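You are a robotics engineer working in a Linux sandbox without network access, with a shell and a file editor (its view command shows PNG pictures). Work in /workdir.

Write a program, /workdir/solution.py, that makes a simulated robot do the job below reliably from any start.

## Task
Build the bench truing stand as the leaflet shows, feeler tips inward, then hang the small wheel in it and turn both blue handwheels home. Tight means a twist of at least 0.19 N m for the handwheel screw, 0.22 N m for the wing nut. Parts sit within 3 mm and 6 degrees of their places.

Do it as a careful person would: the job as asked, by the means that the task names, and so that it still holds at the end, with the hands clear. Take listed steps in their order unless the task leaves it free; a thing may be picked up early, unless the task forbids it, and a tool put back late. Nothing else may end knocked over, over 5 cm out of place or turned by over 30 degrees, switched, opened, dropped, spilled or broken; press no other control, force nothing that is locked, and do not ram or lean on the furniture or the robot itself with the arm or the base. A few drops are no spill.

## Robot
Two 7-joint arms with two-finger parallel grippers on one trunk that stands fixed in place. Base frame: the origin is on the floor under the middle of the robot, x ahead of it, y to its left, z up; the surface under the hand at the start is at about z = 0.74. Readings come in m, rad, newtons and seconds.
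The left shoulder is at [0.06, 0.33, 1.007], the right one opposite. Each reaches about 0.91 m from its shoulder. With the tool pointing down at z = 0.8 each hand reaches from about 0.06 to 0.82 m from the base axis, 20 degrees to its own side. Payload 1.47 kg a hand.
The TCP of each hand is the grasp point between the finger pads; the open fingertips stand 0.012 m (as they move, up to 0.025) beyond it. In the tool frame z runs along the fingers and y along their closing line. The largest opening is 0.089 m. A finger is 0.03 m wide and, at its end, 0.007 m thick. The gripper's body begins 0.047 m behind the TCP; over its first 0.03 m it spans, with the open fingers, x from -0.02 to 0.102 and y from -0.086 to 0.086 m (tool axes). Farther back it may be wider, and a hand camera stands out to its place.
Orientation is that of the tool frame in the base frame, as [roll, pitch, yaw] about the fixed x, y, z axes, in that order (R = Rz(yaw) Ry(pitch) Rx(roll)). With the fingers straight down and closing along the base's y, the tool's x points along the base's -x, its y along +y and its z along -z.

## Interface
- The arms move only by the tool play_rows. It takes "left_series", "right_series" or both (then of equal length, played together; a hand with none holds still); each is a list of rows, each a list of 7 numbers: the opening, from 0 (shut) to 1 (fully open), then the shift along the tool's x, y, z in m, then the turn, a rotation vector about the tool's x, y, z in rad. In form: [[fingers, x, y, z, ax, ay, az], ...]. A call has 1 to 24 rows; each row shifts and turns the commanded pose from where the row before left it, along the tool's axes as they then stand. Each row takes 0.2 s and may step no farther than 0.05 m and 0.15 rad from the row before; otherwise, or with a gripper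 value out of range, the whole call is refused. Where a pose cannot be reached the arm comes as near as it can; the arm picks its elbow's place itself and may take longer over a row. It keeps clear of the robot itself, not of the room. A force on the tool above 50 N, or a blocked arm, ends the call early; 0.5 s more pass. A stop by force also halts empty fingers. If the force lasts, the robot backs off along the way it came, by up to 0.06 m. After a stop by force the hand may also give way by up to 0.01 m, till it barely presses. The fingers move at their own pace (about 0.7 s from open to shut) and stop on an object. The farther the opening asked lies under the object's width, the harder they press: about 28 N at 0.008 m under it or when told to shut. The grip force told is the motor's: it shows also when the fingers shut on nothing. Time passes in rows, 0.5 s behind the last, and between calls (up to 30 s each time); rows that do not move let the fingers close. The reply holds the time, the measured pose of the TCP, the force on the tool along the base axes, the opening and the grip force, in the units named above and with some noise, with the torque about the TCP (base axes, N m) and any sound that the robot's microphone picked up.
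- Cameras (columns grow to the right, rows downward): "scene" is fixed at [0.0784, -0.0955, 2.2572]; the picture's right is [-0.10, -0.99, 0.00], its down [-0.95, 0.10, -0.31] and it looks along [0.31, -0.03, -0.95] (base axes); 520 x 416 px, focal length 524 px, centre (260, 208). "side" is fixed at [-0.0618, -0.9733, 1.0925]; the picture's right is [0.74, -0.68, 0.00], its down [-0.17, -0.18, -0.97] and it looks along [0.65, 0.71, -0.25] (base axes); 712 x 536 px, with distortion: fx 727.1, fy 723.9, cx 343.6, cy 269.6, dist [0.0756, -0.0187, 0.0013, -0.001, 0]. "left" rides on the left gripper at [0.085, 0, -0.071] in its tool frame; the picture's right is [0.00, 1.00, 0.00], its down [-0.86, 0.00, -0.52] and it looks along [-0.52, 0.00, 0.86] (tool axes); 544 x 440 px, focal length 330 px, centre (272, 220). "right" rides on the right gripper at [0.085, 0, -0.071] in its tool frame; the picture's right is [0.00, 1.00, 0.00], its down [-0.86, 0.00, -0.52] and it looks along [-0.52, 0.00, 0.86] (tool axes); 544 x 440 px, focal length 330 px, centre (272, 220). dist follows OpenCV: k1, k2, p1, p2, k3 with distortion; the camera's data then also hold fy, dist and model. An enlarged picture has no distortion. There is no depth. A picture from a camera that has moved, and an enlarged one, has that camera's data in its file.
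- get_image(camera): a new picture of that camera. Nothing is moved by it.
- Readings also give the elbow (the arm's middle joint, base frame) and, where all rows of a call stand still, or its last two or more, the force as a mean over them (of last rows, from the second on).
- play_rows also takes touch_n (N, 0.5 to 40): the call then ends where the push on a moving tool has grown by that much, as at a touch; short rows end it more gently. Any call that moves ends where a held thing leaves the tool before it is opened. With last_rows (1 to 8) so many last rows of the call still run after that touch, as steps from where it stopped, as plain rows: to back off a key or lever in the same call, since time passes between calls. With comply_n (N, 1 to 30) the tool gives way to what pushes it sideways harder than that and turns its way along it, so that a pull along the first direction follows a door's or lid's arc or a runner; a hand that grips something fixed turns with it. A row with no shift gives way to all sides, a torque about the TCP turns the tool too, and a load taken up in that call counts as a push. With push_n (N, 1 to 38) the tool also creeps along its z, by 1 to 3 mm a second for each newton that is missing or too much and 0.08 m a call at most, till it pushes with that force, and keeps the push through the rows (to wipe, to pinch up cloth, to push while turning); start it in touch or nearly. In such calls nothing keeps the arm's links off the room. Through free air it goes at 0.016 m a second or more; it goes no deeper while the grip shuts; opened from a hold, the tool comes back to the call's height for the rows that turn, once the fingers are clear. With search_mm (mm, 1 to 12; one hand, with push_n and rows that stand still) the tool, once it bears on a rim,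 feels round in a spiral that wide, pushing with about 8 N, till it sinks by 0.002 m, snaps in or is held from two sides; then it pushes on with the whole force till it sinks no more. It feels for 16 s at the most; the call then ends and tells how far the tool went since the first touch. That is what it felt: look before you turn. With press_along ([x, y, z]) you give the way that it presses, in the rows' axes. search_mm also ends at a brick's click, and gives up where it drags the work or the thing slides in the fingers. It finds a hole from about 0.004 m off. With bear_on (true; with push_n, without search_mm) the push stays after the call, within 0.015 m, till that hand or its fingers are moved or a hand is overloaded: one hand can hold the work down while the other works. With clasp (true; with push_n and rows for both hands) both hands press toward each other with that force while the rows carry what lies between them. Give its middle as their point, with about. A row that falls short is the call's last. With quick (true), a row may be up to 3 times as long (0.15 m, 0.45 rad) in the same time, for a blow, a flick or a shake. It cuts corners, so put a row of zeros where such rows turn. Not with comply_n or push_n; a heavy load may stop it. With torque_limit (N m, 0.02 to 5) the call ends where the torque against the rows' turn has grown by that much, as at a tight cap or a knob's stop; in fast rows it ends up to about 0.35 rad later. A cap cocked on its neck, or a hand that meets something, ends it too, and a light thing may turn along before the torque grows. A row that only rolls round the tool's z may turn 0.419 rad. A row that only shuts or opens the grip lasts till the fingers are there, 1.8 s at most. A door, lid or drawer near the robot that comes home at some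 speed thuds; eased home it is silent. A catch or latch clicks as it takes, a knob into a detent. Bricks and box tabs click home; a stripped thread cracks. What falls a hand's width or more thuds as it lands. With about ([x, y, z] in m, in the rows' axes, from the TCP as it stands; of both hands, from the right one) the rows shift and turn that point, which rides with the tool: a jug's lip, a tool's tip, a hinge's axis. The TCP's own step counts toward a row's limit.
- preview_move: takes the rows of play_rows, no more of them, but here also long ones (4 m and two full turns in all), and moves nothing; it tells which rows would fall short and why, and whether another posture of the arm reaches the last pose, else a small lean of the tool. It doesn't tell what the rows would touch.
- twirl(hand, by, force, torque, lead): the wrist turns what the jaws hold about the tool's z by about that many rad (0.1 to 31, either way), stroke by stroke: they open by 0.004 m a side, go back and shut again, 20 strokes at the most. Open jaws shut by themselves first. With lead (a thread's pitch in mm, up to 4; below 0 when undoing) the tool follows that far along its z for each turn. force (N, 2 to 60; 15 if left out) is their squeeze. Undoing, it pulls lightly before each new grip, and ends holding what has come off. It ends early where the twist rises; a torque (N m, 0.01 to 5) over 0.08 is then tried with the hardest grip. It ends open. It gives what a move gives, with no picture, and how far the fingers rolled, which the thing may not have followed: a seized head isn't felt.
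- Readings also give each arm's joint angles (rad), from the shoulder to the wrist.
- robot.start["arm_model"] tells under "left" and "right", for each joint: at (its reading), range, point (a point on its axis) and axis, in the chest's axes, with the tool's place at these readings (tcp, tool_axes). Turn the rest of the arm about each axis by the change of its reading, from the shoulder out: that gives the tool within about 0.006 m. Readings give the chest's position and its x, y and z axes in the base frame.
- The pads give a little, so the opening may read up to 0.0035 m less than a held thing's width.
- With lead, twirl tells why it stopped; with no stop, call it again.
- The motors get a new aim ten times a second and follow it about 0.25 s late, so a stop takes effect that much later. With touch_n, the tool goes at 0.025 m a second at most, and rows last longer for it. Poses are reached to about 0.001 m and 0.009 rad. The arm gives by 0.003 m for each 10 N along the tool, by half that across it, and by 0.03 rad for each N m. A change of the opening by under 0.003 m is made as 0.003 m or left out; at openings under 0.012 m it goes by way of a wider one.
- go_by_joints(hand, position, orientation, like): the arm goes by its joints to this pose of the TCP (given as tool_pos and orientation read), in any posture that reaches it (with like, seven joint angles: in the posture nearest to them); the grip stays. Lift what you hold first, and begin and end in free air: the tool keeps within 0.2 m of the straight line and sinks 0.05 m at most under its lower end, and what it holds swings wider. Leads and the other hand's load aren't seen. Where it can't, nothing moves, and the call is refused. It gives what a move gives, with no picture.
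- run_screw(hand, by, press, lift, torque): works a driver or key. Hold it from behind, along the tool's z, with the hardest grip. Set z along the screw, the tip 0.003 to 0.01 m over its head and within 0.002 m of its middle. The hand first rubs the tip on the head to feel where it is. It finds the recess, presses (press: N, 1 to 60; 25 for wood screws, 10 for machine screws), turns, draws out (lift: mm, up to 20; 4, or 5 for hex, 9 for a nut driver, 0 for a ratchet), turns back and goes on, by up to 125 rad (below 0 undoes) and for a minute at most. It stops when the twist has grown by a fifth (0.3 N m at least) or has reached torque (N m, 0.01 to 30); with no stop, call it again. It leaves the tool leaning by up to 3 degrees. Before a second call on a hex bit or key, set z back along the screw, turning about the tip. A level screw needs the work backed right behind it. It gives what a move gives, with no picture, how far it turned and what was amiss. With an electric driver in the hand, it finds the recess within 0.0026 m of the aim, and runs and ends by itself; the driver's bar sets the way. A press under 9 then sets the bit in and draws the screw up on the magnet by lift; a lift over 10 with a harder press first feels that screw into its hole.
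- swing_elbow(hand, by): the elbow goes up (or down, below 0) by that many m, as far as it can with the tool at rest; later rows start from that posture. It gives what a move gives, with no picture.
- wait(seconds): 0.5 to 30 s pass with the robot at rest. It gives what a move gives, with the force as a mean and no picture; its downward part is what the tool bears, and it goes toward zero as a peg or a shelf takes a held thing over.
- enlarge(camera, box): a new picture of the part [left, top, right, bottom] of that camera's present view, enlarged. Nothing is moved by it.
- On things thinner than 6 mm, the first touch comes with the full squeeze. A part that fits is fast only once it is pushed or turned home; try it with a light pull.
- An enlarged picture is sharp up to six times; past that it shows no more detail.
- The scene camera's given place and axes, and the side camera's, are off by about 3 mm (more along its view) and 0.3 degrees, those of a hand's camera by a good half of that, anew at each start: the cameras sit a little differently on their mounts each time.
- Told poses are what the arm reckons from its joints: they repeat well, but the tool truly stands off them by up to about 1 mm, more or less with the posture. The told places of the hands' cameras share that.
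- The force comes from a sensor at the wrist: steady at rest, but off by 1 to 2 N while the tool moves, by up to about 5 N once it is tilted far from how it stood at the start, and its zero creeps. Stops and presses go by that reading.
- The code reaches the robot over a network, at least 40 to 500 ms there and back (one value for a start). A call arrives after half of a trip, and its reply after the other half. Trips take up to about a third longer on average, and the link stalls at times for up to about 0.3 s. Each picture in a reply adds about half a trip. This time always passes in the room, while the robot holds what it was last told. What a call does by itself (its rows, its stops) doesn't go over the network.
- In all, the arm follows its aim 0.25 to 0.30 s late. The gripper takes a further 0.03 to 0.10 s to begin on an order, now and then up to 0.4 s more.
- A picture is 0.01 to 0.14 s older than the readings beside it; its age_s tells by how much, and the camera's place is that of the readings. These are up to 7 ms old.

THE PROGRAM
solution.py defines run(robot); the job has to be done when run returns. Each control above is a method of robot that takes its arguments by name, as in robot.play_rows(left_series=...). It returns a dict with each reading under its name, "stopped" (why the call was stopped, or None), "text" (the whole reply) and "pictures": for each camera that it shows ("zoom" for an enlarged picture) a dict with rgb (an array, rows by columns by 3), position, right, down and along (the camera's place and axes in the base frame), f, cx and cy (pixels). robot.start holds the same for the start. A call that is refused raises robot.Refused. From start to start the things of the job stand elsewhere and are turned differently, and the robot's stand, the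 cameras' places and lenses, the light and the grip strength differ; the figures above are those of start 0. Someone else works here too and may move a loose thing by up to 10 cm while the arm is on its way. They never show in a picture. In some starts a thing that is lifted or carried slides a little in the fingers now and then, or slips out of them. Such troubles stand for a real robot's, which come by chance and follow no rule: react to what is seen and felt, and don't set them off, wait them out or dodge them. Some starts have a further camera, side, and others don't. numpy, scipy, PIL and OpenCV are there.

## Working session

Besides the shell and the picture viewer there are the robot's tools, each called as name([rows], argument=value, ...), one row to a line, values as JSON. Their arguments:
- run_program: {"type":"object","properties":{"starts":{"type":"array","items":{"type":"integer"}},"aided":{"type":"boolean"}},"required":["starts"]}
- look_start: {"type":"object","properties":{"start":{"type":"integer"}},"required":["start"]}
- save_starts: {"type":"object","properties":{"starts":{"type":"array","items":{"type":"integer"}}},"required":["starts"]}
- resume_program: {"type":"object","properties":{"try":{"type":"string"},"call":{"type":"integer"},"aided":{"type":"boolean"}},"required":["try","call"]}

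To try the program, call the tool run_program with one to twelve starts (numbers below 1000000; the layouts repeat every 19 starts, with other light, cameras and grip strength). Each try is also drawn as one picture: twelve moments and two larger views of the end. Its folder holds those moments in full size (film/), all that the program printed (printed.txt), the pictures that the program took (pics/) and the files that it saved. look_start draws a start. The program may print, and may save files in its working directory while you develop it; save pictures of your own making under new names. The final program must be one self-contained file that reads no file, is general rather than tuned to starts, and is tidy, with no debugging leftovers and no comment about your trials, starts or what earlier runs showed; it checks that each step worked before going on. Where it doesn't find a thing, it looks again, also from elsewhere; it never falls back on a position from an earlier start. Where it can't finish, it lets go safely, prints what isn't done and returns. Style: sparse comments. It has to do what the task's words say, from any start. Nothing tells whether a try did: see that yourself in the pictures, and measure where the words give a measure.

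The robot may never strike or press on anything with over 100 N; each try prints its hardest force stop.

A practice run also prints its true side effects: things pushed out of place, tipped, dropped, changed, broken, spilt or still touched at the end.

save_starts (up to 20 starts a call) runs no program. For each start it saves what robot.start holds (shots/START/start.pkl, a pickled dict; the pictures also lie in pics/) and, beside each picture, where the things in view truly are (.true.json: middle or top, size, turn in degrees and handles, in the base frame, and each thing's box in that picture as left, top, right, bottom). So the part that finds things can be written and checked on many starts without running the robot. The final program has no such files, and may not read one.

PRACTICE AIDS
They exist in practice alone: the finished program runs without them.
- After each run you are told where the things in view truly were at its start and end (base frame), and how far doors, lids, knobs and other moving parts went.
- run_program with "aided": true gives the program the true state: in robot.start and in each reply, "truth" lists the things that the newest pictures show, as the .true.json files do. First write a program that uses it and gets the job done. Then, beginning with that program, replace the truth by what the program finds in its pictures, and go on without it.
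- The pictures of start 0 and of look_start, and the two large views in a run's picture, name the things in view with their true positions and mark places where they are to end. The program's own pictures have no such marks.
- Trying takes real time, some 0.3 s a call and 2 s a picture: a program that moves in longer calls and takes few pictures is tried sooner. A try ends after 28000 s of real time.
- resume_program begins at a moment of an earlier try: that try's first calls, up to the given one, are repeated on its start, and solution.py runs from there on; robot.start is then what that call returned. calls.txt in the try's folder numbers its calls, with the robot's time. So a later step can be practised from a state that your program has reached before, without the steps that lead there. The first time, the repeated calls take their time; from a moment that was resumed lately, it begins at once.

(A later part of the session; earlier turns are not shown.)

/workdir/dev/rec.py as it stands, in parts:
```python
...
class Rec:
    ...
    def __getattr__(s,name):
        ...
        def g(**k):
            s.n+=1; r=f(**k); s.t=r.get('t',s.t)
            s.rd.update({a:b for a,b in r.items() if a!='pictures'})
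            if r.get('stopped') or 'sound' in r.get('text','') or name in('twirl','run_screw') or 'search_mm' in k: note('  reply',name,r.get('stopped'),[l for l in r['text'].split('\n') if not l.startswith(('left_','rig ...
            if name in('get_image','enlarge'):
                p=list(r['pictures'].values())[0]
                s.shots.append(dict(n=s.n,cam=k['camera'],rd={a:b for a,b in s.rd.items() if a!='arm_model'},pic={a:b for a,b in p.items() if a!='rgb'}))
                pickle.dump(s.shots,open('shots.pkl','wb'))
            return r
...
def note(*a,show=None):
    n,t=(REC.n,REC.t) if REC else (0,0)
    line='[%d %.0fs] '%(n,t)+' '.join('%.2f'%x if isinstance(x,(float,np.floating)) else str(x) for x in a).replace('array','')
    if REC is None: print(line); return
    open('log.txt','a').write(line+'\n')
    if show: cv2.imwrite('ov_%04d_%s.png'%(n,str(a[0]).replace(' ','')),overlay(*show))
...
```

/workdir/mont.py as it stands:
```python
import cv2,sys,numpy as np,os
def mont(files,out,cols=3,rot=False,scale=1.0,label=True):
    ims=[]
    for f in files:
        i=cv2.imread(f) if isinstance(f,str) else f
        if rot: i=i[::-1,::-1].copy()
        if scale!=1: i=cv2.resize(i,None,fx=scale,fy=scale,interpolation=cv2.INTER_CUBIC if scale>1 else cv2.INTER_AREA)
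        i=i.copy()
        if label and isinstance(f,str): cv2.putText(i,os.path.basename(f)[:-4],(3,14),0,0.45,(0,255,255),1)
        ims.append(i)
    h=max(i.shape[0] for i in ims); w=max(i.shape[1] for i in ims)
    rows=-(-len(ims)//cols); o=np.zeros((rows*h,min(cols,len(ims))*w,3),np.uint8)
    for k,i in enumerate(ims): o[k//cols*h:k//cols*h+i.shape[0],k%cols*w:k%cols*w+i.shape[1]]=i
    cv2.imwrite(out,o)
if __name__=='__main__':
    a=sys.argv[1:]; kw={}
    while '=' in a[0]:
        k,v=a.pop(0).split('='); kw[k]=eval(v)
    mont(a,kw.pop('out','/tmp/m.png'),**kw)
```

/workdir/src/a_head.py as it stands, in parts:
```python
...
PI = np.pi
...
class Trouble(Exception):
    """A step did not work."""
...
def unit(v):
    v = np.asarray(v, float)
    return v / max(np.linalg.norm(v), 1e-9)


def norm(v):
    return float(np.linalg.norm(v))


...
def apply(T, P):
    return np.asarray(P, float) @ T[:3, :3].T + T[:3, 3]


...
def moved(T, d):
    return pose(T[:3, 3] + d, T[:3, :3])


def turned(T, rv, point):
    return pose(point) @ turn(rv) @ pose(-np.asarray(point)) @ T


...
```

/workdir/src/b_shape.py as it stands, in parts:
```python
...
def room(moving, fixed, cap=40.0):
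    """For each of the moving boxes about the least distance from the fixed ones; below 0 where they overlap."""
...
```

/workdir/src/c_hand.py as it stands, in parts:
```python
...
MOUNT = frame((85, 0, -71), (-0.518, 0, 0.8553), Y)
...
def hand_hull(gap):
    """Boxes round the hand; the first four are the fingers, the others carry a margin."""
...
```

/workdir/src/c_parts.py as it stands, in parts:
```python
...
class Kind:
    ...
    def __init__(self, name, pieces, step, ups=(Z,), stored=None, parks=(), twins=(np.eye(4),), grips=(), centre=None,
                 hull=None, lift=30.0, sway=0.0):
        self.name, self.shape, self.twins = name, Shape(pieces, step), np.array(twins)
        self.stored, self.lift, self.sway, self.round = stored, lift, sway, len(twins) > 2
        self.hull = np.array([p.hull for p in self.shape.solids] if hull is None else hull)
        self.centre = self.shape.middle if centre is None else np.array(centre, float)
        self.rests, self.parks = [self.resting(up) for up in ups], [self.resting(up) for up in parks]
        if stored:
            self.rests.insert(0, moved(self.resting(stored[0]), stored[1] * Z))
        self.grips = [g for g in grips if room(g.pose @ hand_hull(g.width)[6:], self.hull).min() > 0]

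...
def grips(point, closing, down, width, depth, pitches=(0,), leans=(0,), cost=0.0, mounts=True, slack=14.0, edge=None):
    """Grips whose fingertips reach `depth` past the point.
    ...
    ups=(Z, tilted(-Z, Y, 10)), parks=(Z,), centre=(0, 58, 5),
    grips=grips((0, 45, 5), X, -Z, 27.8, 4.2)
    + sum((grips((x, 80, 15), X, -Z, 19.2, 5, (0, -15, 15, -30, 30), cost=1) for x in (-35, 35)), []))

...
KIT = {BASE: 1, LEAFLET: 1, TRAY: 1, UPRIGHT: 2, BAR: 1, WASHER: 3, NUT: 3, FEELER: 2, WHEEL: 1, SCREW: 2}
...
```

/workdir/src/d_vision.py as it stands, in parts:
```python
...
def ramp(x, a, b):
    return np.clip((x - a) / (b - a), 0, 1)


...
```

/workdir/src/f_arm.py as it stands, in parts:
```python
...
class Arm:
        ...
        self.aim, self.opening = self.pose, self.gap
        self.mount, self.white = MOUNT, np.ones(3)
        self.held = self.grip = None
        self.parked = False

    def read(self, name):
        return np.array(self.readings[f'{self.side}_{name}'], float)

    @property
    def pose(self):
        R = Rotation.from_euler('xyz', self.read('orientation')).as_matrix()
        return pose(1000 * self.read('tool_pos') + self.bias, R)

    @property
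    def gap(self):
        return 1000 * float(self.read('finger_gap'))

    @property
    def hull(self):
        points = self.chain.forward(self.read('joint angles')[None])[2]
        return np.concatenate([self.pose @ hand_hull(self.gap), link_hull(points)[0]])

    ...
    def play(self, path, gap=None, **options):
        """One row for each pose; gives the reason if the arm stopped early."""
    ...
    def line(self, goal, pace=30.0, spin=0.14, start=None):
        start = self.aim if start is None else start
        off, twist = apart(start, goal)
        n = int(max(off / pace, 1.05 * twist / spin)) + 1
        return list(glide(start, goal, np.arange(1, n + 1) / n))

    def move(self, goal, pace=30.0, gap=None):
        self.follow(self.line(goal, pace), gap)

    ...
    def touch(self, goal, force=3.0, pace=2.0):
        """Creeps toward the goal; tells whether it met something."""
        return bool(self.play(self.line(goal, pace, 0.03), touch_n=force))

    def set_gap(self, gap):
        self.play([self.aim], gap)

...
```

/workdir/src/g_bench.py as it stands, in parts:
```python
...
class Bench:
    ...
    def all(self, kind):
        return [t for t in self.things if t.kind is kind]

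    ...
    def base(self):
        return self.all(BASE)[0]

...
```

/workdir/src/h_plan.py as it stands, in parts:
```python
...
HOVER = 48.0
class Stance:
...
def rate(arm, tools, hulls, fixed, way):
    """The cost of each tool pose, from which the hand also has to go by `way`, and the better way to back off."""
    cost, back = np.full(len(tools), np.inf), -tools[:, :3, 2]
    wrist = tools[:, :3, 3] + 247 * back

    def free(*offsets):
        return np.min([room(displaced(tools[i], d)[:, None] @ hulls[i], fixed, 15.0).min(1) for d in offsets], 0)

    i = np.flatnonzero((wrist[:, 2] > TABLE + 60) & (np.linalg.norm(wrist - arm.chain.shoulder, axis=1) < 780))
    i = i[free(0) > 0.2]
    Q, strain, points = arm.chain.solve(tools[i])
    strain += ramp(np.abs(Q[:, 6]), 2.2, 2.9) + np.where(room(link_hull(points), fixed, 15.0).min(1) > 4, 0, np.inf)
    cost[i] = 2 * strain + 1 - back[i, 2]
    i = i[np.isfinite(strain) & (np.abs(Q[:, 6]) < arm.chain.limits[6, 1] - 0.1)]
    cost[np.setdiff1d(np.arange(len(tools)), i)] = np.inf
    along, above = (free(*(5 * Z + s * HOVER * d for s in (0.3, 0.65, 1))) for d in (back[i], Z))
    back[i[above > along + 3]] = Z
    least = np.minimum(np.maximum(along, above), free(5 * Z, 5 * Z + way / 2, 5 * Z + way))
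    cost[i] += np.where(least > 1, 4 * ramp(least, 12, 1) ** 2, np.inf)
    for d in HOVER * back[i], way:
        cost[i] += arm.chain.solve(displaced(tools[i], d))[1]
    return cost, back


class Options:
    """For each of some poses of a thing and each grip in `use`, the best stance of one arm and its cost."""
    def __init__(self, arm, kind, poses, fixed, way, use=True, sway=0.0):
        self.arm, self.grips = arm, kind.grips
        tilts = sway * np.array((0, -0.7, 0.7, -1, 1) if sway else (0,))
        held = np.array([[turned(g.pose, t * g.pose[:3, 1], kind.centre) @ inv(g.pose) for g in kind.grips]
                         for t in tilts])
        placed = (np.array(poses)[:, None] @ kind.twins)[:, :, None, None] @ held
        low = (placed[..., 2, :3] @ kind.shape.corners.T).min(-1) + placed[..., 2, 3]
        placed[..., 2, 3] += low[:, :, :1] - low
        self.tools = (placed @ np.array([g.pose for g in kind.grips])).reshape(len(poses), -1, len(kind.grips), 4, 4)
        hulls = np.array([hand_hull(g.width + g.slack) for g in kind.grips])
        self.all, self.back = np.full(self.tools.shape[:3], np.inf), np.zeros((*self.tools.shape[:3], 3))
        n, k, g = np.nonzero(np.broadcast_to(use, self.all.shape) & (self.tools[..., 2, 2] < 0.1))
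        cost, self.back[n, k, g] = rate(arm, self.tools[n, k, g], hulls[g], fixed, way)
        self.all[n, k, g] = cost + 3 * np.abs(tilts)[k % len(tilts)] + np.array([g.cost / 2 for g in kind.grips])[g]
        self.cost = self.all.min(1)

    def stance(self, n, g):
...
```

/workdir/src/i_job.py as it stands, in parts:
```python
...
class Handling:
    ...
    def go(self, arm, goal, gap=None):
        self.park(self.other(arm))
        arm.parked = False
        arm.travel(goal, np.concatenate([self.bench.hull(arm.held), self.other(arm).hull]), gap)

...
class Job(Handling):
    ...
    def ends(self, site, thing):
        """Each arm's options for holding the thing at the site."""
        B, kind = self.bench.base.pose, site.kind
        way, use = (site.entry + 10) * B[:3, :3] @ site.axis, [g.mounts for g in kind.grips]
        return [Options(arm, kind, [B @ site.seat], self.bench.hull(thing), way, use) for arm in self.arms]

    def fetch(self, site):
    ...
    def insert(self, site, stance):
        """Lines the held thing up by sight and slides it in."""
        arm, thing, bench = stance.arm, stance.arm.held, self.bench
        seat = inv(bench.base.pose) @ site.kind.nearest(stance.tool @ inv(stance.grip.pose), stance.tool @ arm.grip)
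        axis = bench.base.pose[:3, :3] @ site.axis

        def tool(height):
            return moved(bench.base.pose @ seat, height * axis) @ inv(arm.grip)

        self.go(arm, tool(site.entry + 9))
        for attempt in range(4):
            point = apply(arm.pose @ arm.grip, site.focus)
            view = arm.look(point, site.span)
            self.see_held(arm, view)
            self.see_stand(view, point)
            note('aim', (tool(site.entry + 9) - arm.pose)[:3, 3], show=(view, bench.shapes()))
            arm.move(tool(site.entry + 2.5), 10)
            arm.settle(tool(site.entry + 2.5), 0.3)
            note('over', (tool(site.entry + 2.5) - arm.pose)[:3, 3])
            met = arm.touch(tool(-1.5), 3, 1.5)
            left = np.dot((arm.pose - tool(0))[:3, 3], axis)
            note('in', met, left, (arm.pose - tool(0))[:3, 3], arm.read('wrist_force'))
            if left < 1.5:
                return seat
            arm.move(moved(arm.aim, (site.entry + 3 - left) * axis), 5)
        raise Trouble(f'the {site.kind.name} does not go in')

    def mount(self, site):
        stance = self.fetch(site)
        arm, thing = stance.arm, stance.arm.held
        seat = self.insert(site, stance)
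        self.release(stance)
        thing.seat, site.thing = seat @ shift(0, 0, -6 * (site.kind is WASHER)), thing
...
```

run_program(starts=[11], aided=true)

```text
start 11: the program ran to its end; ended at 167 s after 113 calls; force stops 0; side effects: ts gauge is still touched; picture: runs/009_start11/film.png
truly, at the start (base frame, m): stand base middle [0.449, 0.017, 0.762], turned -92.0 degrees; stand upright middle [0.549, -0.217, 0.823], turned -4.0 degrees; stand upright middle [0.5, 0.27, 0.823], turned 21.0 degrees; stud washer middle [0.586, -0.332, 0.759], turned -86.0 degrees; stud washer middle [0.531, -0.336, 0.759], turned -86.0 degrees; stud washer middle [0.476, -0.339, 0.759], turned -86.0 degrees; gauge bar middle [0.318, -0.402, 0.751], turned -1.0 degrees; rim feeler middle [0.416, -0.399, 0.785], turned 4.0 degrees; rim feeler middle [0.412, -0.343, 0.785], turned 4.0 degrees; small spoked wheel middle [0.555, 0.456, 0.858], turned -148.0 degrees; wing nut middle [0.528, -0.471, 0.748], turned -157.0 degrees; wing nut middle [0.443, -0.225, 0.748], turned 179.0 degrees; wing nut middle [0.651, -0.252, 0.748], turned -116.0 degrees; handwheel screw middle [0.307, -0.238, 0.773], turned -169.0 degrees; handwheel screw middle [0.327, 0.291, 0.773], turned 14.0 degrees; wing nut board middle [0.503, -0.365, 0.754], turned -86.0 degrees
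truly, at the end (base frame, m): stand base middle [0.449, 0.017, 0.762], turned -92.0 degrees; stand upright middle [0.506, -0.095, 0.849], turned -100.0 degrees; stand upright middle [0.514, 0.123, 0.849], turned 172.0 degrees; stud washer middle [0.586, -0.332, 0.759], turned -86.0 degrees; stud washer middle [0.531, -0.336, 0.759], turned -86.0 degrees; stud washer middle [0.476, -0.339, 0.759], turned -86.0 degrees; gauge bar middle [0.408, 0.018, 0.799], turned -92.0 degrees; rim feeler middle [0.416, -0.399, 0.785], turned 4.0 degrees; rim feeler middle [0.412, -0.343, 0.785], turned 4.0 degrees; small spoked wheel middle [0.555, 0.456, 0.858], turned -148.0 degrees; wing nut middle [0.528, -0.471, 0.748], turned -157.0 degrees; wing nut middle [0.443, -0.225, 0.748], turned 179.0 degrees; wing nut middle [0.651, -0.252, 0.748], turned -116.0 degrees; handwheel screw middle [0.307, -0.238, 0.773], turned -169.0 degrees; handwheel screw middle [0.327, 0.291, 0.773], turned 14.0 degrees; leaflet middle [0.686, 0.048, 0.873], turned -88.0 degrees
FAILED <run_path>.Trouble: the gauge bar does not go in
```

```bash
cd /workdir; cut -c1-330 runs/009_start11/log.txt
```

```text
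[24 28s] stock [] [('base', ([450.,  16., 760.])), ('leaflet', ([669.,  48., 873.])), ('tray', ([ 504., -366.,  750.])), ('gauge bar', ([ 319., -402.,  751.])), ('upright', ([ 549., -217.,  823.])), ('upright', ([500., 270., 823.])), ('wheel', ([554., 456., 858.])), ('chock', ([554., 456., 762.])), ('handwheel', ([ 304., -239., 
[24 28s] === site 0
[24 28s] plan upright left 1 True
[29 51s] relocate upright 0.63 [0.14 0.29 0.05] [-0.03 -0.02  0.15]
[36 61s] gripped upright 40.80 23.0 [ 0.3   0.36 -0.12] [ 0.7 -0.4  0.2]
[40 66s] held 0.48 [-0.69 -0.25  0.8 ] [-0.08  0.15 -0.2 ]
[40 66s] stand 0.61 [-0.31  0.11 -0.15] [-0.    0.   -0.05]
[40 66s] aim [-0.26  1.38  2.8 ]
[42 69s] over [ 0.11 -0.17  0.  ]
[43 73s]   reply play_rows stopped in row 16 (left hand): the force on the tool changed by as much as was asked; the commanded pose now lies on the row's line, as far along as the tool got ["left joints allow a turn about the tool's z of: [3.491, -2.618]", "stopped in row 16 (left hand): the force on the tool changed by as much 
[43 73s] in True 0.50 [-0.2  -0.41  0.5 ] [ 0.   0.3 -2.7]
[46 76s] stand 0.43 [-0.15  0.01 -0.32] [-0.06 -0.04 -0.05]
[46 76s] mounted 0.29 [-0.02  0.18 -0.7 ] [-0.05  0.08 -0.09]
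[46 76s] === site 1
[46 76s] plan upright right 0 True
[51 84s] relocate upright 0.67 [ 0.41 -0.22  0.02] [-0.12  0.05 -0.32]
[57 93s] gripped upright 40.80 23.5 [0.26 0.42 0.32] [-0.4  0.  -0.1]
[61 99s] held 0.52 [-1.48 -0.    1.18] [ 0.15  0.22 -0.07]
[61 99s] stand 0.58 [ 1.73  0.37 -0.15] [ 0.   -0.01 -0.01]
[61 99s] aim [4.05 0.81 0.53]
[65 103s] over [-0.45  0.2  -0.47]
[66 107s]   reply play_rows stopped in row 16 (right hand): the force on the tool changed by as much as was asked; the commanded pose now lies on the row's line, as far along as the tool got ["right joints allow a turn about the tool's z of: [2.443, -4.189]", "stopped in row 16 (right hand): the force on the tool changed by as m
[66 107s] in True 0.17 [-0.27 -0.38  0.17] [ 0.  -1.1 -2.9]
[69 110s] stand 0.48 [ 0.16 -0.74 -0.75] [ 0.13 -0.05  0.18]
[69 110s] mounted 0.34 [-0.18  0.14  0.35] [0.07 0.16 0.06]
[69 110s] === site 2
[69 110s] plan gauge bar right 11 True
[72 115s] relocate gauge bar 0.84 [-0.68  0.05  0.05] [-0.11 -0.09 -0.22]
[77 121s]   reply play_rows stopped in row 6 (right hand): the force on the tool changed by as much as was asked; the commanded pose now lies on the row's line, as far along as the tool got ["right joints allow a turn about the tool's z of: [2.443, -4.887]", "stopped in row 6 (right hand): the force on the tool changed by as muc
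[81 125s] gripped gauge bar 20.10 23.6 [-0.05 -1.29  1.61] [-3.6 -0.1 12.5]
[86 137s] held 0.65 [ 1.17 -0.57 -0.17] [ 0.34 -0.11  0.1 ]
[86 137s] stand 0.55 [ 1.03 -0.96 -0.37] [-0.01 -0.   -0.18]
[86 137s] aim [ 2.09 -0.9   4.45]
[90 141s] over [ 0.1  -0.58 -0.05]
[91 143s]   reply play_rows stopped in row 5 (right hand): the force on the tool changed by as much as was asked; the commanded pose now lies on the row's line, as far along as the tool got ["right joints allow a turn about the tool's z of: [5.934, -1.745]", "stopped in row 5 (right hand): the force on the tool changed by as muc
[91 143s] in True 19.55 [-0.22 -0.17 19.55] [ 0.2 -0.2 -1.4]
[93 144s] held 0.60 [ 0.12 -0.11 -0.11] [-0.17  0.06  0.03]
[93 144s] stand 0.54 [-0.1   0.08 -0.1 ] [-0.03 -0.   -0.  ]
[93 144s] aim [0.26 0.39 6.87]
[97 148s] over [ 0.06 -0.4  -0.13]
[98 151s]   reply play_rows stopped in row 10 (right hand): the force on the tool changed by as much as was asked; the commanded pose now lies on the row's line, as far along as the tool got ["right joints allow a turn about the tool's z of: [5.934, -1.745]", "stopped in row 10 (right hand): the force on the tool changed by as m
[98 151s] in True 10.83 [-0.58 -0.35 10.83] [-0.5  0.  -2.5]
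[100 152s] held 0.62 [-0.07  0.08  0.05] [0.21 0.15 0.01]
[100 152s] stand 0.54 [ 0.06 -0.06 -0.34] [-0.01  0.   -0.02]
[100 152s] aim [-0.96  0.11  5.65]
[104 156s] over [-0.05  0.22  0.45]
[105 159s]   reply play_rows stopped in row 10 (right hand): the force on the tool changed by as much as was asked; the commanded pose now lies on the row's line, as far along as the tool got ["right joints allow a turn about the tool's z of: [5.934, -1.745]", "stopped in row 10 (right hand): the force on the tool changed by as 
[105 159s] in True 10.65 [-0.17  0.22 10.65] [ 0.5 -0.4 -2.2]
[107 160s] held 0.60 [ 0.03  0.06 -0.01] [0.06 0.27 0.08]
[107 160s] stand 0.54 [ 0.09 -0.13 -0.53] [-0.01 -0.   -0.02]
[107 160s] aim [-0.03 -0.01  5.47]
[111 164s] over [-0.03  0.8   0.07]
[112 166s]   reply play_rows stopped in row 4 (right hand): the force on the tool changed by as much as was asked; the commanded pose now lies on the row's line, as far along as the tool got ["right joints allow a turn about the tool's z of: [5.934, -1.745]", "stopped in row 4 (right hand): the force on the tool changed by as mu
[112 166s] in True 20.44 [ 0.41 -0.56 20.43] [ 0.5 -0.1 -3. ]
[113 167s] Traceback (most recent call last):
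  File "solution.py", line 1596, in run
    exec(open('/workdir/dev/'+DEV['script']).read(),globals()|dict(job=job)) if DEV.get('script') else job.work()
                                                                                                       ~~~~~~~~^^
  File "solution.py", line 1533, in work
    self.mount(site)
    ~~~~~~~~~~^^^^^^
  File "solution.py", line 1517, in mount
    seat = self.insert(site, stance)
  File "solution.py", line 1512, in insert
    raise Trouble(f'the {site.kind.name} does not go in')
<run_path>.Trouble: the gauge bar does not go in
```

```bash
cd /workdir; ls runs/009_start11/ | tr '\n' ' '; python3 mont.py cols=3 scale=.85 runs/009_start11/ov_00{40_aim,69_mounted,72_relocate,86_aim}.png runs/009_start11/ov_0100_aim.png runs/009_start11/ov_0107_aim.png
```

```text
calls.txt film film.png log.txt ov_0029_relocate.png ov_0040_aim.png ov_0046_mounted.png ov_0051_relocate.png ov_0061_aim.png ov_0069_mounted.png ov_0072_relocate.png ov_0086_aim.png ov_0093_aim.png ov_0100_aim.png ov_0107_aim.png pics printed.txt shots.pkl solution.py state_0_24.pkl state_1_46.pkl state_2_69.pkl 
```

View /tmp/m.png

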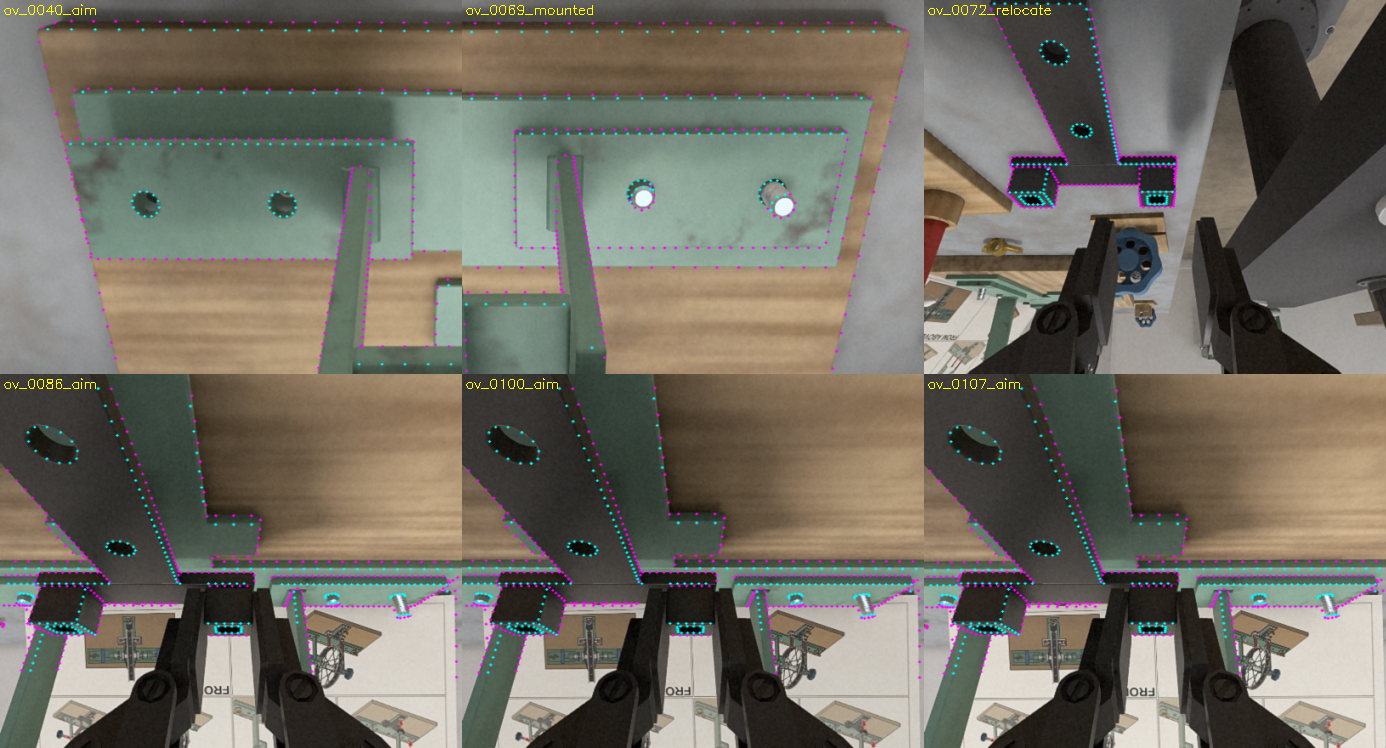

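```bash
cd /workdir; python3 - <<'E'
s=open('/workdir/src/c_parts.py').read()
s=s.replace("self.grips = [g for g in grips if room(g.pose @ hand_hull(g.width)[6:], self.hull).min() > 0]",
"self.grips = [g for g in grips if room(g.pose @ hand_hull(g.width + g.slack), self.hull).min() > 0 or self.round]")
s=s.replace('''    grips=grips((0, 45, 5), X, -Z, 27.8, 4.2)
    + sum((grips((x, 80, 15), X, -Z, 19.2, 5, (0, -15, 15, -30, 30), cost=1) for x in (-35, 35)), []))''','''    grips=grips((0, 22, 5), X, -Z, 28, 4.2) + grips((0, 50, 5), X, -Z, 28, 4.2, cost=2)
    + sum((grips((x, 80, 17), X, -Z, 20, 4, (0, -15, 15, -25, 25), cost=4) for x in (-35, 35)), []))''')
open('/workdir/src/c_parts.py','w').write(s)

s=open('/workdir/src/h_plan.py').read()
i=s.index("    along, above = "); j=s.index("    for d in HOVER * back[i], way:")
s=s[:i]+'''    along, above = (free(*(3 * Z + s * HOVER * d for s in (0.25, 0.6, 1))) for d in (back[i], Z))
    back[i[above > along + 3]] = Z
    least = np.minimum(np.maximum(along, above), free(3 * Z + way / 2, 3 * Z + way))
    cost[i] += np.where(least > 1, 4 * ramp(least, 12, 1) ** 2 + 3 * ramp(free(3 * Z), 3, 0.5), np.inf)
'''+s[j:]
open('/workdir/src/h_plan.py','w').write(s)

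s=open('/workdir/src/f_arm.py').read()
s=s.replace('''    def set_gap(self, gap):''','''    def feel(self, along, force=6.0, width=2.5):
        """Feels round for a hole and presses into it."""
        self.play([self.aim] * 2, push_n=force, search_mm=width, press_along=(along @ self.aim[:3, :3]).tolist())

    def wiggle(self, along, point, swing, force=4.0):
        """Presses while it turns to and fro round that line."""
        path = [turned(self.aim, along * swing * np.sin(a), point) for a in np.linspace(0, 2 * PI, 17)[1:]]
        self.play(path, push_n=force, press_along=(along @ self.aim[:3, :3]).tolist())

    def set_gap(self, gap):''')
open('/workdir/src/f_arm.py','w').write(s)

s=open('/workdir/src/i_job.py').read()
s=s.replace('''        return [Options(arm, kind, [B @ site.seat], self.bench.hull(thing), way, use) for arm in self.arms]
''','''        ends = [Options(arm, kind, [B @ site.seat], self.bench.hull(thing), way, use) for arm in self.arms]
        for options in ends:
            sight = apply(B @ site.seat, site.focus) - (options.tools @ MOUNT)[..., :3, 3]
            options.all += 3 * (1 - np.abs(sight @ unit(way)) / np.linalg.norm(sight, axis=-1)) * site.axis[2]
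        return ends
''')
i=s.index("            met = arm.touch(tool(-1.5), 3, 1.5)"); j=s.index("        raise Trouble(f'the {site.kind.name} does not go in')")
s=s[:i]+'''            arm.touch(tool(-1.5), 3, 1.5)
            note('in', left(), (arm.pose - tool(0))[:3, 3], arm.read('wrist_force'))
            if left() > site.entry - 2:
                arm.feel(-axis)
                note('felt', left(), (arm.pose - tool(0))[:3, 3], arm.read('wrist_force'))
            if 1.5 < left() < site.entry - 2:
                arm.wiggle(-axis, (bench.base.pose @ seat)[:3, 3], 0.04)
                arm.touch(moved(arm.aim, -(left() + 1.5) * axis), 3, 1.5)
                note('wiggled', left(), (arm.pose - tool(0))[:3, 3], arm.read('wrist_force'))
            if left() < 1.5:
                return seat
            arm.move(moved(arm.aim, (site.entry + 6 - left()) * axis), 5)
'''+s[j:]
s=s.replace('''        self.go(arm, tool(site.entry + 9))
''','''        def left():
            return np.dot((arm.pose - tool(0))[:3, 3], axis)

        self.go(arm, tool(site.entry + 9))
''')
open('/workdir/src/i_job.py','w').write(s)
s=open('/workdir/src/h_plan.py').read()
s=s.replace('''        self.cost = self.all.min(1)
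''','''
    @property
    def cost(self):
        return self.all.min(1)
''')
open('/workdir/src/h_plan.py','w').write(s)

s=open('/workdir/dev/rec.py').read()
i=s.index("            if r.get('stopped') or"); j=s.index("            if name in('get_image'")
s=s[:i]+'''            ex={a:b for a,b in r.items() if not a.startswith(('left','right','chest','pictures','text','stopped','truth')) and a!='t'}
            st=(r.get('stopped') or '').replace('the force on the tool changed by as much as was asked','touch').split('; the commanded')[0]
            if (st and 'touch' not in st) or ex or name=='twirl' or 'search_mm' in k: note('  reply',name,st,ex or '',[l for l in r['text'].split('\\n') if not l.startswith(('left','right','chest','t:','stopped in'))] if name=='twirl' or 'search_mm' in k else '')
'''+s[j:]
open('/workdir/dev/rec.py','w').write(s)
E
python3 - <<'E'
exec(open('/workdir/dev/lib.py').read())
print({k.name:len(k.grips) for k in KIT})
E
echo '{"until":6,"state":"009_start11/state_2_69.pkl"}' > dev/conf.json; python3 build.py dev/rec.py
```

```text
{'base': 0, 'leaflet': 0, 'tray': 0, 'upright': 27, 'gauge bar': 24, 'washer': 8, 'wing nut': 40, 'feeler': 22, 'wheel': 10, 'handwheel': 22}
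```

resume_program(try="009_start11", call=69, aided=false)

```text
start 11: the program ran to its end; ended at 206 s after 53 calls; force stops 0; side effects: none; picture: runs/010_start11/film.png
truly, at the start (base frame, m): stand base middle [0.449, 0.017, 0.762], turned -92.0 degrees; stand upright middle [0.549, -0.217, 0.823], turned -4.0 degrees; stand upright middle [0.5, 0.27, 0.823], turned 21.0 degrees; stud washer middle [0.586, -0.332, 0.759], turned -86.0 degrees; stud washer middle [0.531, -0.336, 0.759], turned -86.0 degrees; stud washer middle [0.476, -0.339, 0.759], turned -86.0 degrees; gauge bar middle [0.318, -0.402, 0.751], turned -1.0 degrees; rim feeler middle [0.416, -0.399, 0.785], turned 4.0 degrees; rim feeler middle [0.412, -0.343, 0.785], turned 4.0 degrees; small spoked wheel middle [0.555, 0.456, 0.858], turned -148.0 degrees; wing nut middle [0.528, -0.471, 0.748], turned -157.0 degrees; wing nut middle [0.443, -0.225, 0.748], turned 179.0 degrees; wing nut middle [0.651, -0.252, 0.748], turned -116.0 degrees; handwheel screw middle [0.307, -0.238, 0.773], turned -169.0 degrees; handwheel screw middle [0.327, 0.291, 0.773], turned 14.0 degrees; wing nut board middle [0.503, -0.365, 0.754], turned -86.0 degrees
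truly, at the end (base frame, m): stand base middle [0.449, 0.017, 0.762], turned -92.0 degrees; stand upright middle [0.505, -0.095, 0.849], turned -99.0 degrees; stand upright middle [0.514, 0.124, 0.849], turned 95.0 degrees; stud washer middle [0.586, -0.332, 0.759], turned -86.0 degrees; stud washer middle [0.515, 0.164, 0.773], turned -61.0 degrees; stud washer middle [0.476, -0.339, 0.759], turned -86.0 degrees; gauge bar middle [0.408, 0.018, 0.777], turned -92.0 degrees; rim feeler middle [0.416, -0.399, 0.785], turned 4.0 degrees; rim feeler middle [0.412, -0.343, 0.785], turned 4.0 degrees; small spoked wheel middle [0.555, 0.456, 0.858], turned -148.0 degrees; wing nut middle [0.528, -0.471, 0.748], turned -157.0 degrees; wing nut middle [0.443, -0.225, 0.748], turned 179.0 degrees; wing nut middle [0.651, -0.252, 0.748], turned -116.0 degrees; handwheel screw middle [0.307, -0.238, 0.773], turned -169.0 degrees; handwheel screw middle [0.327, 0.291, 0.773], turned 14.0 degrees; wing nut board middle [0.503, -0.365, 0.754], turned -86.0 degrees
FAILED <run_path>.Trouble: the right arm did not arrive (None)
```

```bash
cd /workdir; ls runs | tail -1; cut -c1-260 runs/010*/log.txt
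```

```text
010_start11
[69 0s] resumed 109.80 109.90
[69 0s] === site 2
[69 0s] plan gauge bar right 0 True
[70 0s]   reply preview_move  {'every row is in reach': ''} 
[72 115s]   reply enlarge  {'1.19 times; it has an f, cx and cy of its own': ''} 
[72 115s] relocate gauge bar 0.75 [-1.14 -0.13 -0.04] [ 0.03 -0.02 -0.05]
[81 125s] gripped gauge bar 27.90 23.9 [-0.4   0.77 -0.15] [ 0.  -0.2 -0.4]
[83 127s]   reply preview_move  {'every row is in reach': ''} 
[85 132s]   reply enlarge  {'1.24 times; it has an f, cx and cy of its own': ''} 
[85 132s] held 0.63 [-0.09 -0.15  0.32] [ 0.24 -0.05 -0.29]
[85 132s] stand 0.54 [ 1.26 -0.09 -0.24] [ 0.   -0.    0.01]
[85 132s] aim [ 2.14 -0.87  2.76]
[89 136s] over [0.75 0.15 0.66]
[90 138s] in 19.34 [-1.17 -0.   19.34] [-0.2 -0.3 -2.4]
[91 142s]   reply play_rows stopped in row 2 (right hand): it sank and bears again, or is held from two sides {'the right tool went since the first touch': [-0.0019, -0.0007, -0.0191]} ['the right tool went since the first touch: [-0.0019, -0.0007, -0.0191]']
[91 142s] felt 0.15 [-2.27 -0.5   0.14] [-1.  -0.9  0.3]
[94 145s]   reply enlarge  {'1.56 times; it has an f, cx and cy of its own': ''} 
[94 145s] stand 0.55 [-1.    0.14  0.24] [-0.   -0.02 -0.42]
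[94 145s] mounted 0.61 [-0.1   0.03  0.01] [ 0.1   0.27 -0.08]
[94 145s] === site 3
[94 145s] plan washer right 4 True
[95 145s]   reply preview_move  {'every row is in reach': ''} 
[97 150s]   reply enlarge  {'4.57 times; it has an f, cx and cy of its own': ''} 
[97 150s] relocate washer 0.71 [-0.14  0.02  0.  ] [-0.01 -0.    0.57]
[106 161s] gripped washer 23.50 21.2 [-0.01 -0.22 -0.39] [ 0.6 -0.3  0.2]
[108 162s]   reply preview_move  {'every row is in reach': ''} 
[111 172s]   reply enlarge  {'2.28 times; it has an f, cx and cy of its own': ''} 
[111 172s] held 0.58 [-1.98 -0.01  0.4 ] [0.07 1.93 0.03]
[111 172s] stand 0.37 [-0.11 -0.35 -0.8 ] [-0.   -0.    0.23]
[111 172s] aim [ 1.41 -0.73  1.21]
[115 176s] over [0.01 0.37 0.01]
[116 178s] in 6.59 [-0.41  0.53  6.59] [ 0.4 -0.3  0.3]
[117 196s]   reply play_rows  {'the right tool went since the first touch': [0.0002, -0.0009, -0.0003]} ['the right tool went since the first touch: [0.0002, -0.0009, -0.0003]']
[117 196s] felt -1.71 [-0.31 -0.27 -1.71] [-3.4 -0.4  7.4]
[120 199s]   reply enlarge  {'2.79 times; it has an f, cx and cy of its own': ''} 
[120 199s] stand 0.54 [-0.01  0.38 -0.6 ] [-0.   -0.    0.11]
[120 199s] mounted 0.72 [ 0.01 -0.12  0.59] [-0.96 -0.02  0.05]
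[120 199s] === site 4
[120 199s] plan washer right 0 True
[121 199s]   reply preview_move  {'every row is in reach': ''} 
[122 206s] Traceback (most recent call last):
  File "solution.py", line 1623, in run
    exec(open('/workdir/dev/'+DEV['script']).read(),globals()|dict(job=job)) if DEV.get('script') else job.work()
                                                                                                       ~~~~~~~~^^
  File "solution.py", line 1558, in work
    self.mount(site)
    ~~~~~~~~~~^^^^^^
  File "solution.py", line 1540, in mount
    stance = self.fetch(site)
  File "solution.py", line 1497, in fetch
    if self.pick(thing, take):
       ~~~~~~~~~^^^^^^^^^^^^^
  File "solution.py", line 1404, in pick
    self.go(arm, take.hover, grip.width + grip.slack)
    ~~~~~~~^^^^^^^^^^^^^^^^^^^^^^^^^^^^^^^^^^^^^^^^^^
  File "solution.py", line 1343, in go
    arm.travel(goal, np.concatenate([self.bench.hull(arm.held), self.other(arm).hull]), gap)
    ~~~~~~~~~~^^^^^^^^^^^^^^^^^^^^^^^^^^^^^^^^^^^^^^^^^^^^^^^^^^^^^^^^^^^^^^^^^^^^^^^^^^^^^^
  File "solution.py", line 1037, in travel
    return self.follow(rows, gap)
           ~~~~~~~~~~~^^^^^^^^^^^
  File "solution.py", line 934, in follow
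    raise Trouble(f'the {self.side} arm did not arrive ({stopped})')
<run_path>.Trouble: the right arm did not arrive (None)
```

```bash
cd /workdir && ls && wc -l src/* dev/*.py && cat build.py && cat dev/rec.py && cat dev/conf.json
```

```text
__pycache__
build.py
dev
mont.py
motion.py
pics
runs
shots
show_truth.py
solution.py
src
start0
    97 src/a_head.py
   143 src/b_shape.py
    32 src/c_hand.py
   180 src/c_parts.py
   159 src/d_vision.py
   151 src/d_wfit.py
    76 src/e_chain.py
   208 src/f_arm.py
   136 src/g_bench.py
   114 src/h_plan.py
   247 src/i_job.py
   104 dev/calib.py
    30 dev/lib.py
    45 dev/models0.py
    65 dev/rec.py
    29 dev/rect.py
    42 dev/t_adj.py
    22 dev/t_chain.py
    12 dev/t_crop.py
     9 dev/t_maps.py
    16 dev/t_nut.py
    23 dev/t_plan.py
    18 dev/t_stock.py
    52 dev/x1.py
    18 dev/x2.py
  2028 total
import sys,glob
parts=[open(f).read().strip('\n') for f in sorted(glob.glob('/workdir/src/[a-z]_*.py'))]
for extra in sys.argv[1:]: parts.append(open(extra).read().strip('\n'))
open('/workdir/solution.py','w').write('\n\n\n'.join(parts)+'\n')
import pickle,time,os,sys,traceback,json,glob
np.set_printoptions(precision=2,suppress=True,linewidth=200)
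DEV=json.load(open('/workdir/dev/conf.json'))
class Rec:
    def __init__(s,robot):
        s.robot=robot; s.start=robot.start; s.Refused=robot.Refused; s.n=0; s.t=0; s.rd={k:v for k,v in robot.start.items() if k!='pictures'}; s.shots=[]
    def __getattr__(s,name):
        f=getattr(s.robot,name)
        def g(**k):
            s.n+=1; r=f(**k); s.t=r.get('t',s.t)
            s.rd.update({a:b for a,b in r.items() if a!='pictures'})
            ex={a:b for a,b in r.items() if not a.startswith(('left','right','chest','pictures','text','stopped','truth')) and a!='t'}
            st=(r.get('stopped') or '').replace('the force on the tool changed by as much as was asked','touch').split('; the commanded')[0]
            if (st and 'touch' not in st) or ex or name=='twirl' or 'search_mm' in k: note('  reply',name,st,ex or '',[l for l in r['text'].split('\n') if not l.startswith(('left','right','chest','t:','stopped in'))] if name=='twirl' or 'search_mm' in k else '')
            if name in('get_image','enlarge'):
                p=list(r['pictures'].values())[0]
                s.shots.append(dict(n=s.n,cam=k['camera'],rd={a:b for a,b in s.rd.items() if a!='arm_model'},pic={a:b for a,b in p.items() if a!='rgb'}))
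                pickle.dump(s.shots,open('shots.pkl','wb'))
            return r
        return g
REC=None
def overlay(view,items,gamma=0.8):
    im=np.ascontiguousarray((255*np.clip(view.image/255,0,1)**gamma).astype(np.uint8)[:,:,::-1])
    for sh,T in items:
        i,o=visible_edges(sh,T,view,[x for x in items if x[1] is not T]+view.blocks)
        for (u,v),oo in zip(view.project(apply(T,sh.points[i])),o):
            cv2.circle(im,(int((u-.5)*8),int((v-.5)*8)),8,(255,0,255) if oo else (255,255,0),-1,cv2.LINE_AA,3)
    return im
def note(*a,show=None):
    n,t=(REC.n,REC.t) if REC else (0,0)
    line='[%d %.0fs] '%(n,t)+' '.join('%.2f'%x if isinstance(x,(float,np.floating)) else str(x) for x in a).replace('array','')
    if REC is None: print(line); return
    open('log.txt','a').write(line+'\n')
    if show: cv2.imwrite('ov_%04d_%s.png'%(n,str(a[0]).replace(' ','')),overlay(*show))
KINDS={k.name:k for k in (BASE,LEAFLET,TRAY,UPRIGHT,BAR,WASHER,NUT,FEELER,SCREW,WHEEL,CRADLE,CHOCK)}
def dump_state(job):
    b=job.bench; ix=lambda t:None if t is None else b.things.index(t)
    return dict(n=REC.n,things=[{**t.__dict__,'kind':t.kind.name} for t in b.things],sites=[{k:v for k,v in s.__dict__.items() if k in('done',)}|dict(thing=ix(s.thing)) for s in job.sites],
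      arms=[{k:v for k,v in a.__dict__.items() if k not in('robot','readings','chain','held')}|dict(held=ix(a.held)) for a in job.arms],rd={k:v for k,v in job.arms[0].readings.items() if k!='pictures'})
def load_state(robot,st):
    class S: pass
    r=S(); r.start={**st['rd'],'pictures':{a['side']:a['lens'] for a in st['arms']}}
    job=Job(r); b=job.bench
    for d in st['things']:
        t=Thing(KINDS[d['kind']],d['pose']); t.__dict__.update({k:v for k,v in d.items() if k!='kind'}); b.things.append(t)
    for s,d in zip(job.sites,st['sites']): s.__dict__.update(d); s.thing=None if d['thing'] is None else b.things[d['thing']]
    for a,d in zip(job.arms,st['arms']): a.__dict__.update(d); a.robot=robot; a.held=None if d['held'] is None else b.things[d['held']]
    return job
class Enough(BaseException): pass
def checkpoint(job,site):
    k=job.sites.index(site) if isinstance(site,Site) else site
    if REC is None: return
    note('=== site',k); pickle.dump(dump_state(job),open('state_%s_%d.pkl'%(k,REC.n),'wb'))
    if k==DEV.get('until'): raise Enough()
def run(robot):
    global REC
    REC=Rec(robot)
    if DEV.get('state'):
        st=pickle.load(open(glob.glob('/workdir/runs/'+DEV['state'])[0],'rb')); REC.n=st['n']; REC.rd.update(st['rd']); job=load_state(REC,st); note('resumed',st['rd']['t'],robot.start.get('t'))
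    else: job=Job(REC)
    for k in DEV.get('skip',[]): job.sites[k].skip=True
    try:
        exec(open('/workdir/dev/'+DEV['script']).read(),globals()|dict(job=job)) if DEV.get('script') else job.work()
    except Enough: pass
    except Exception: note(traceback.format_exc()); print('FAILED',traceback.format_exc().split('\n')[-2])
{"until":6,"state":"009_start11/state_2_69.pkl"}
```

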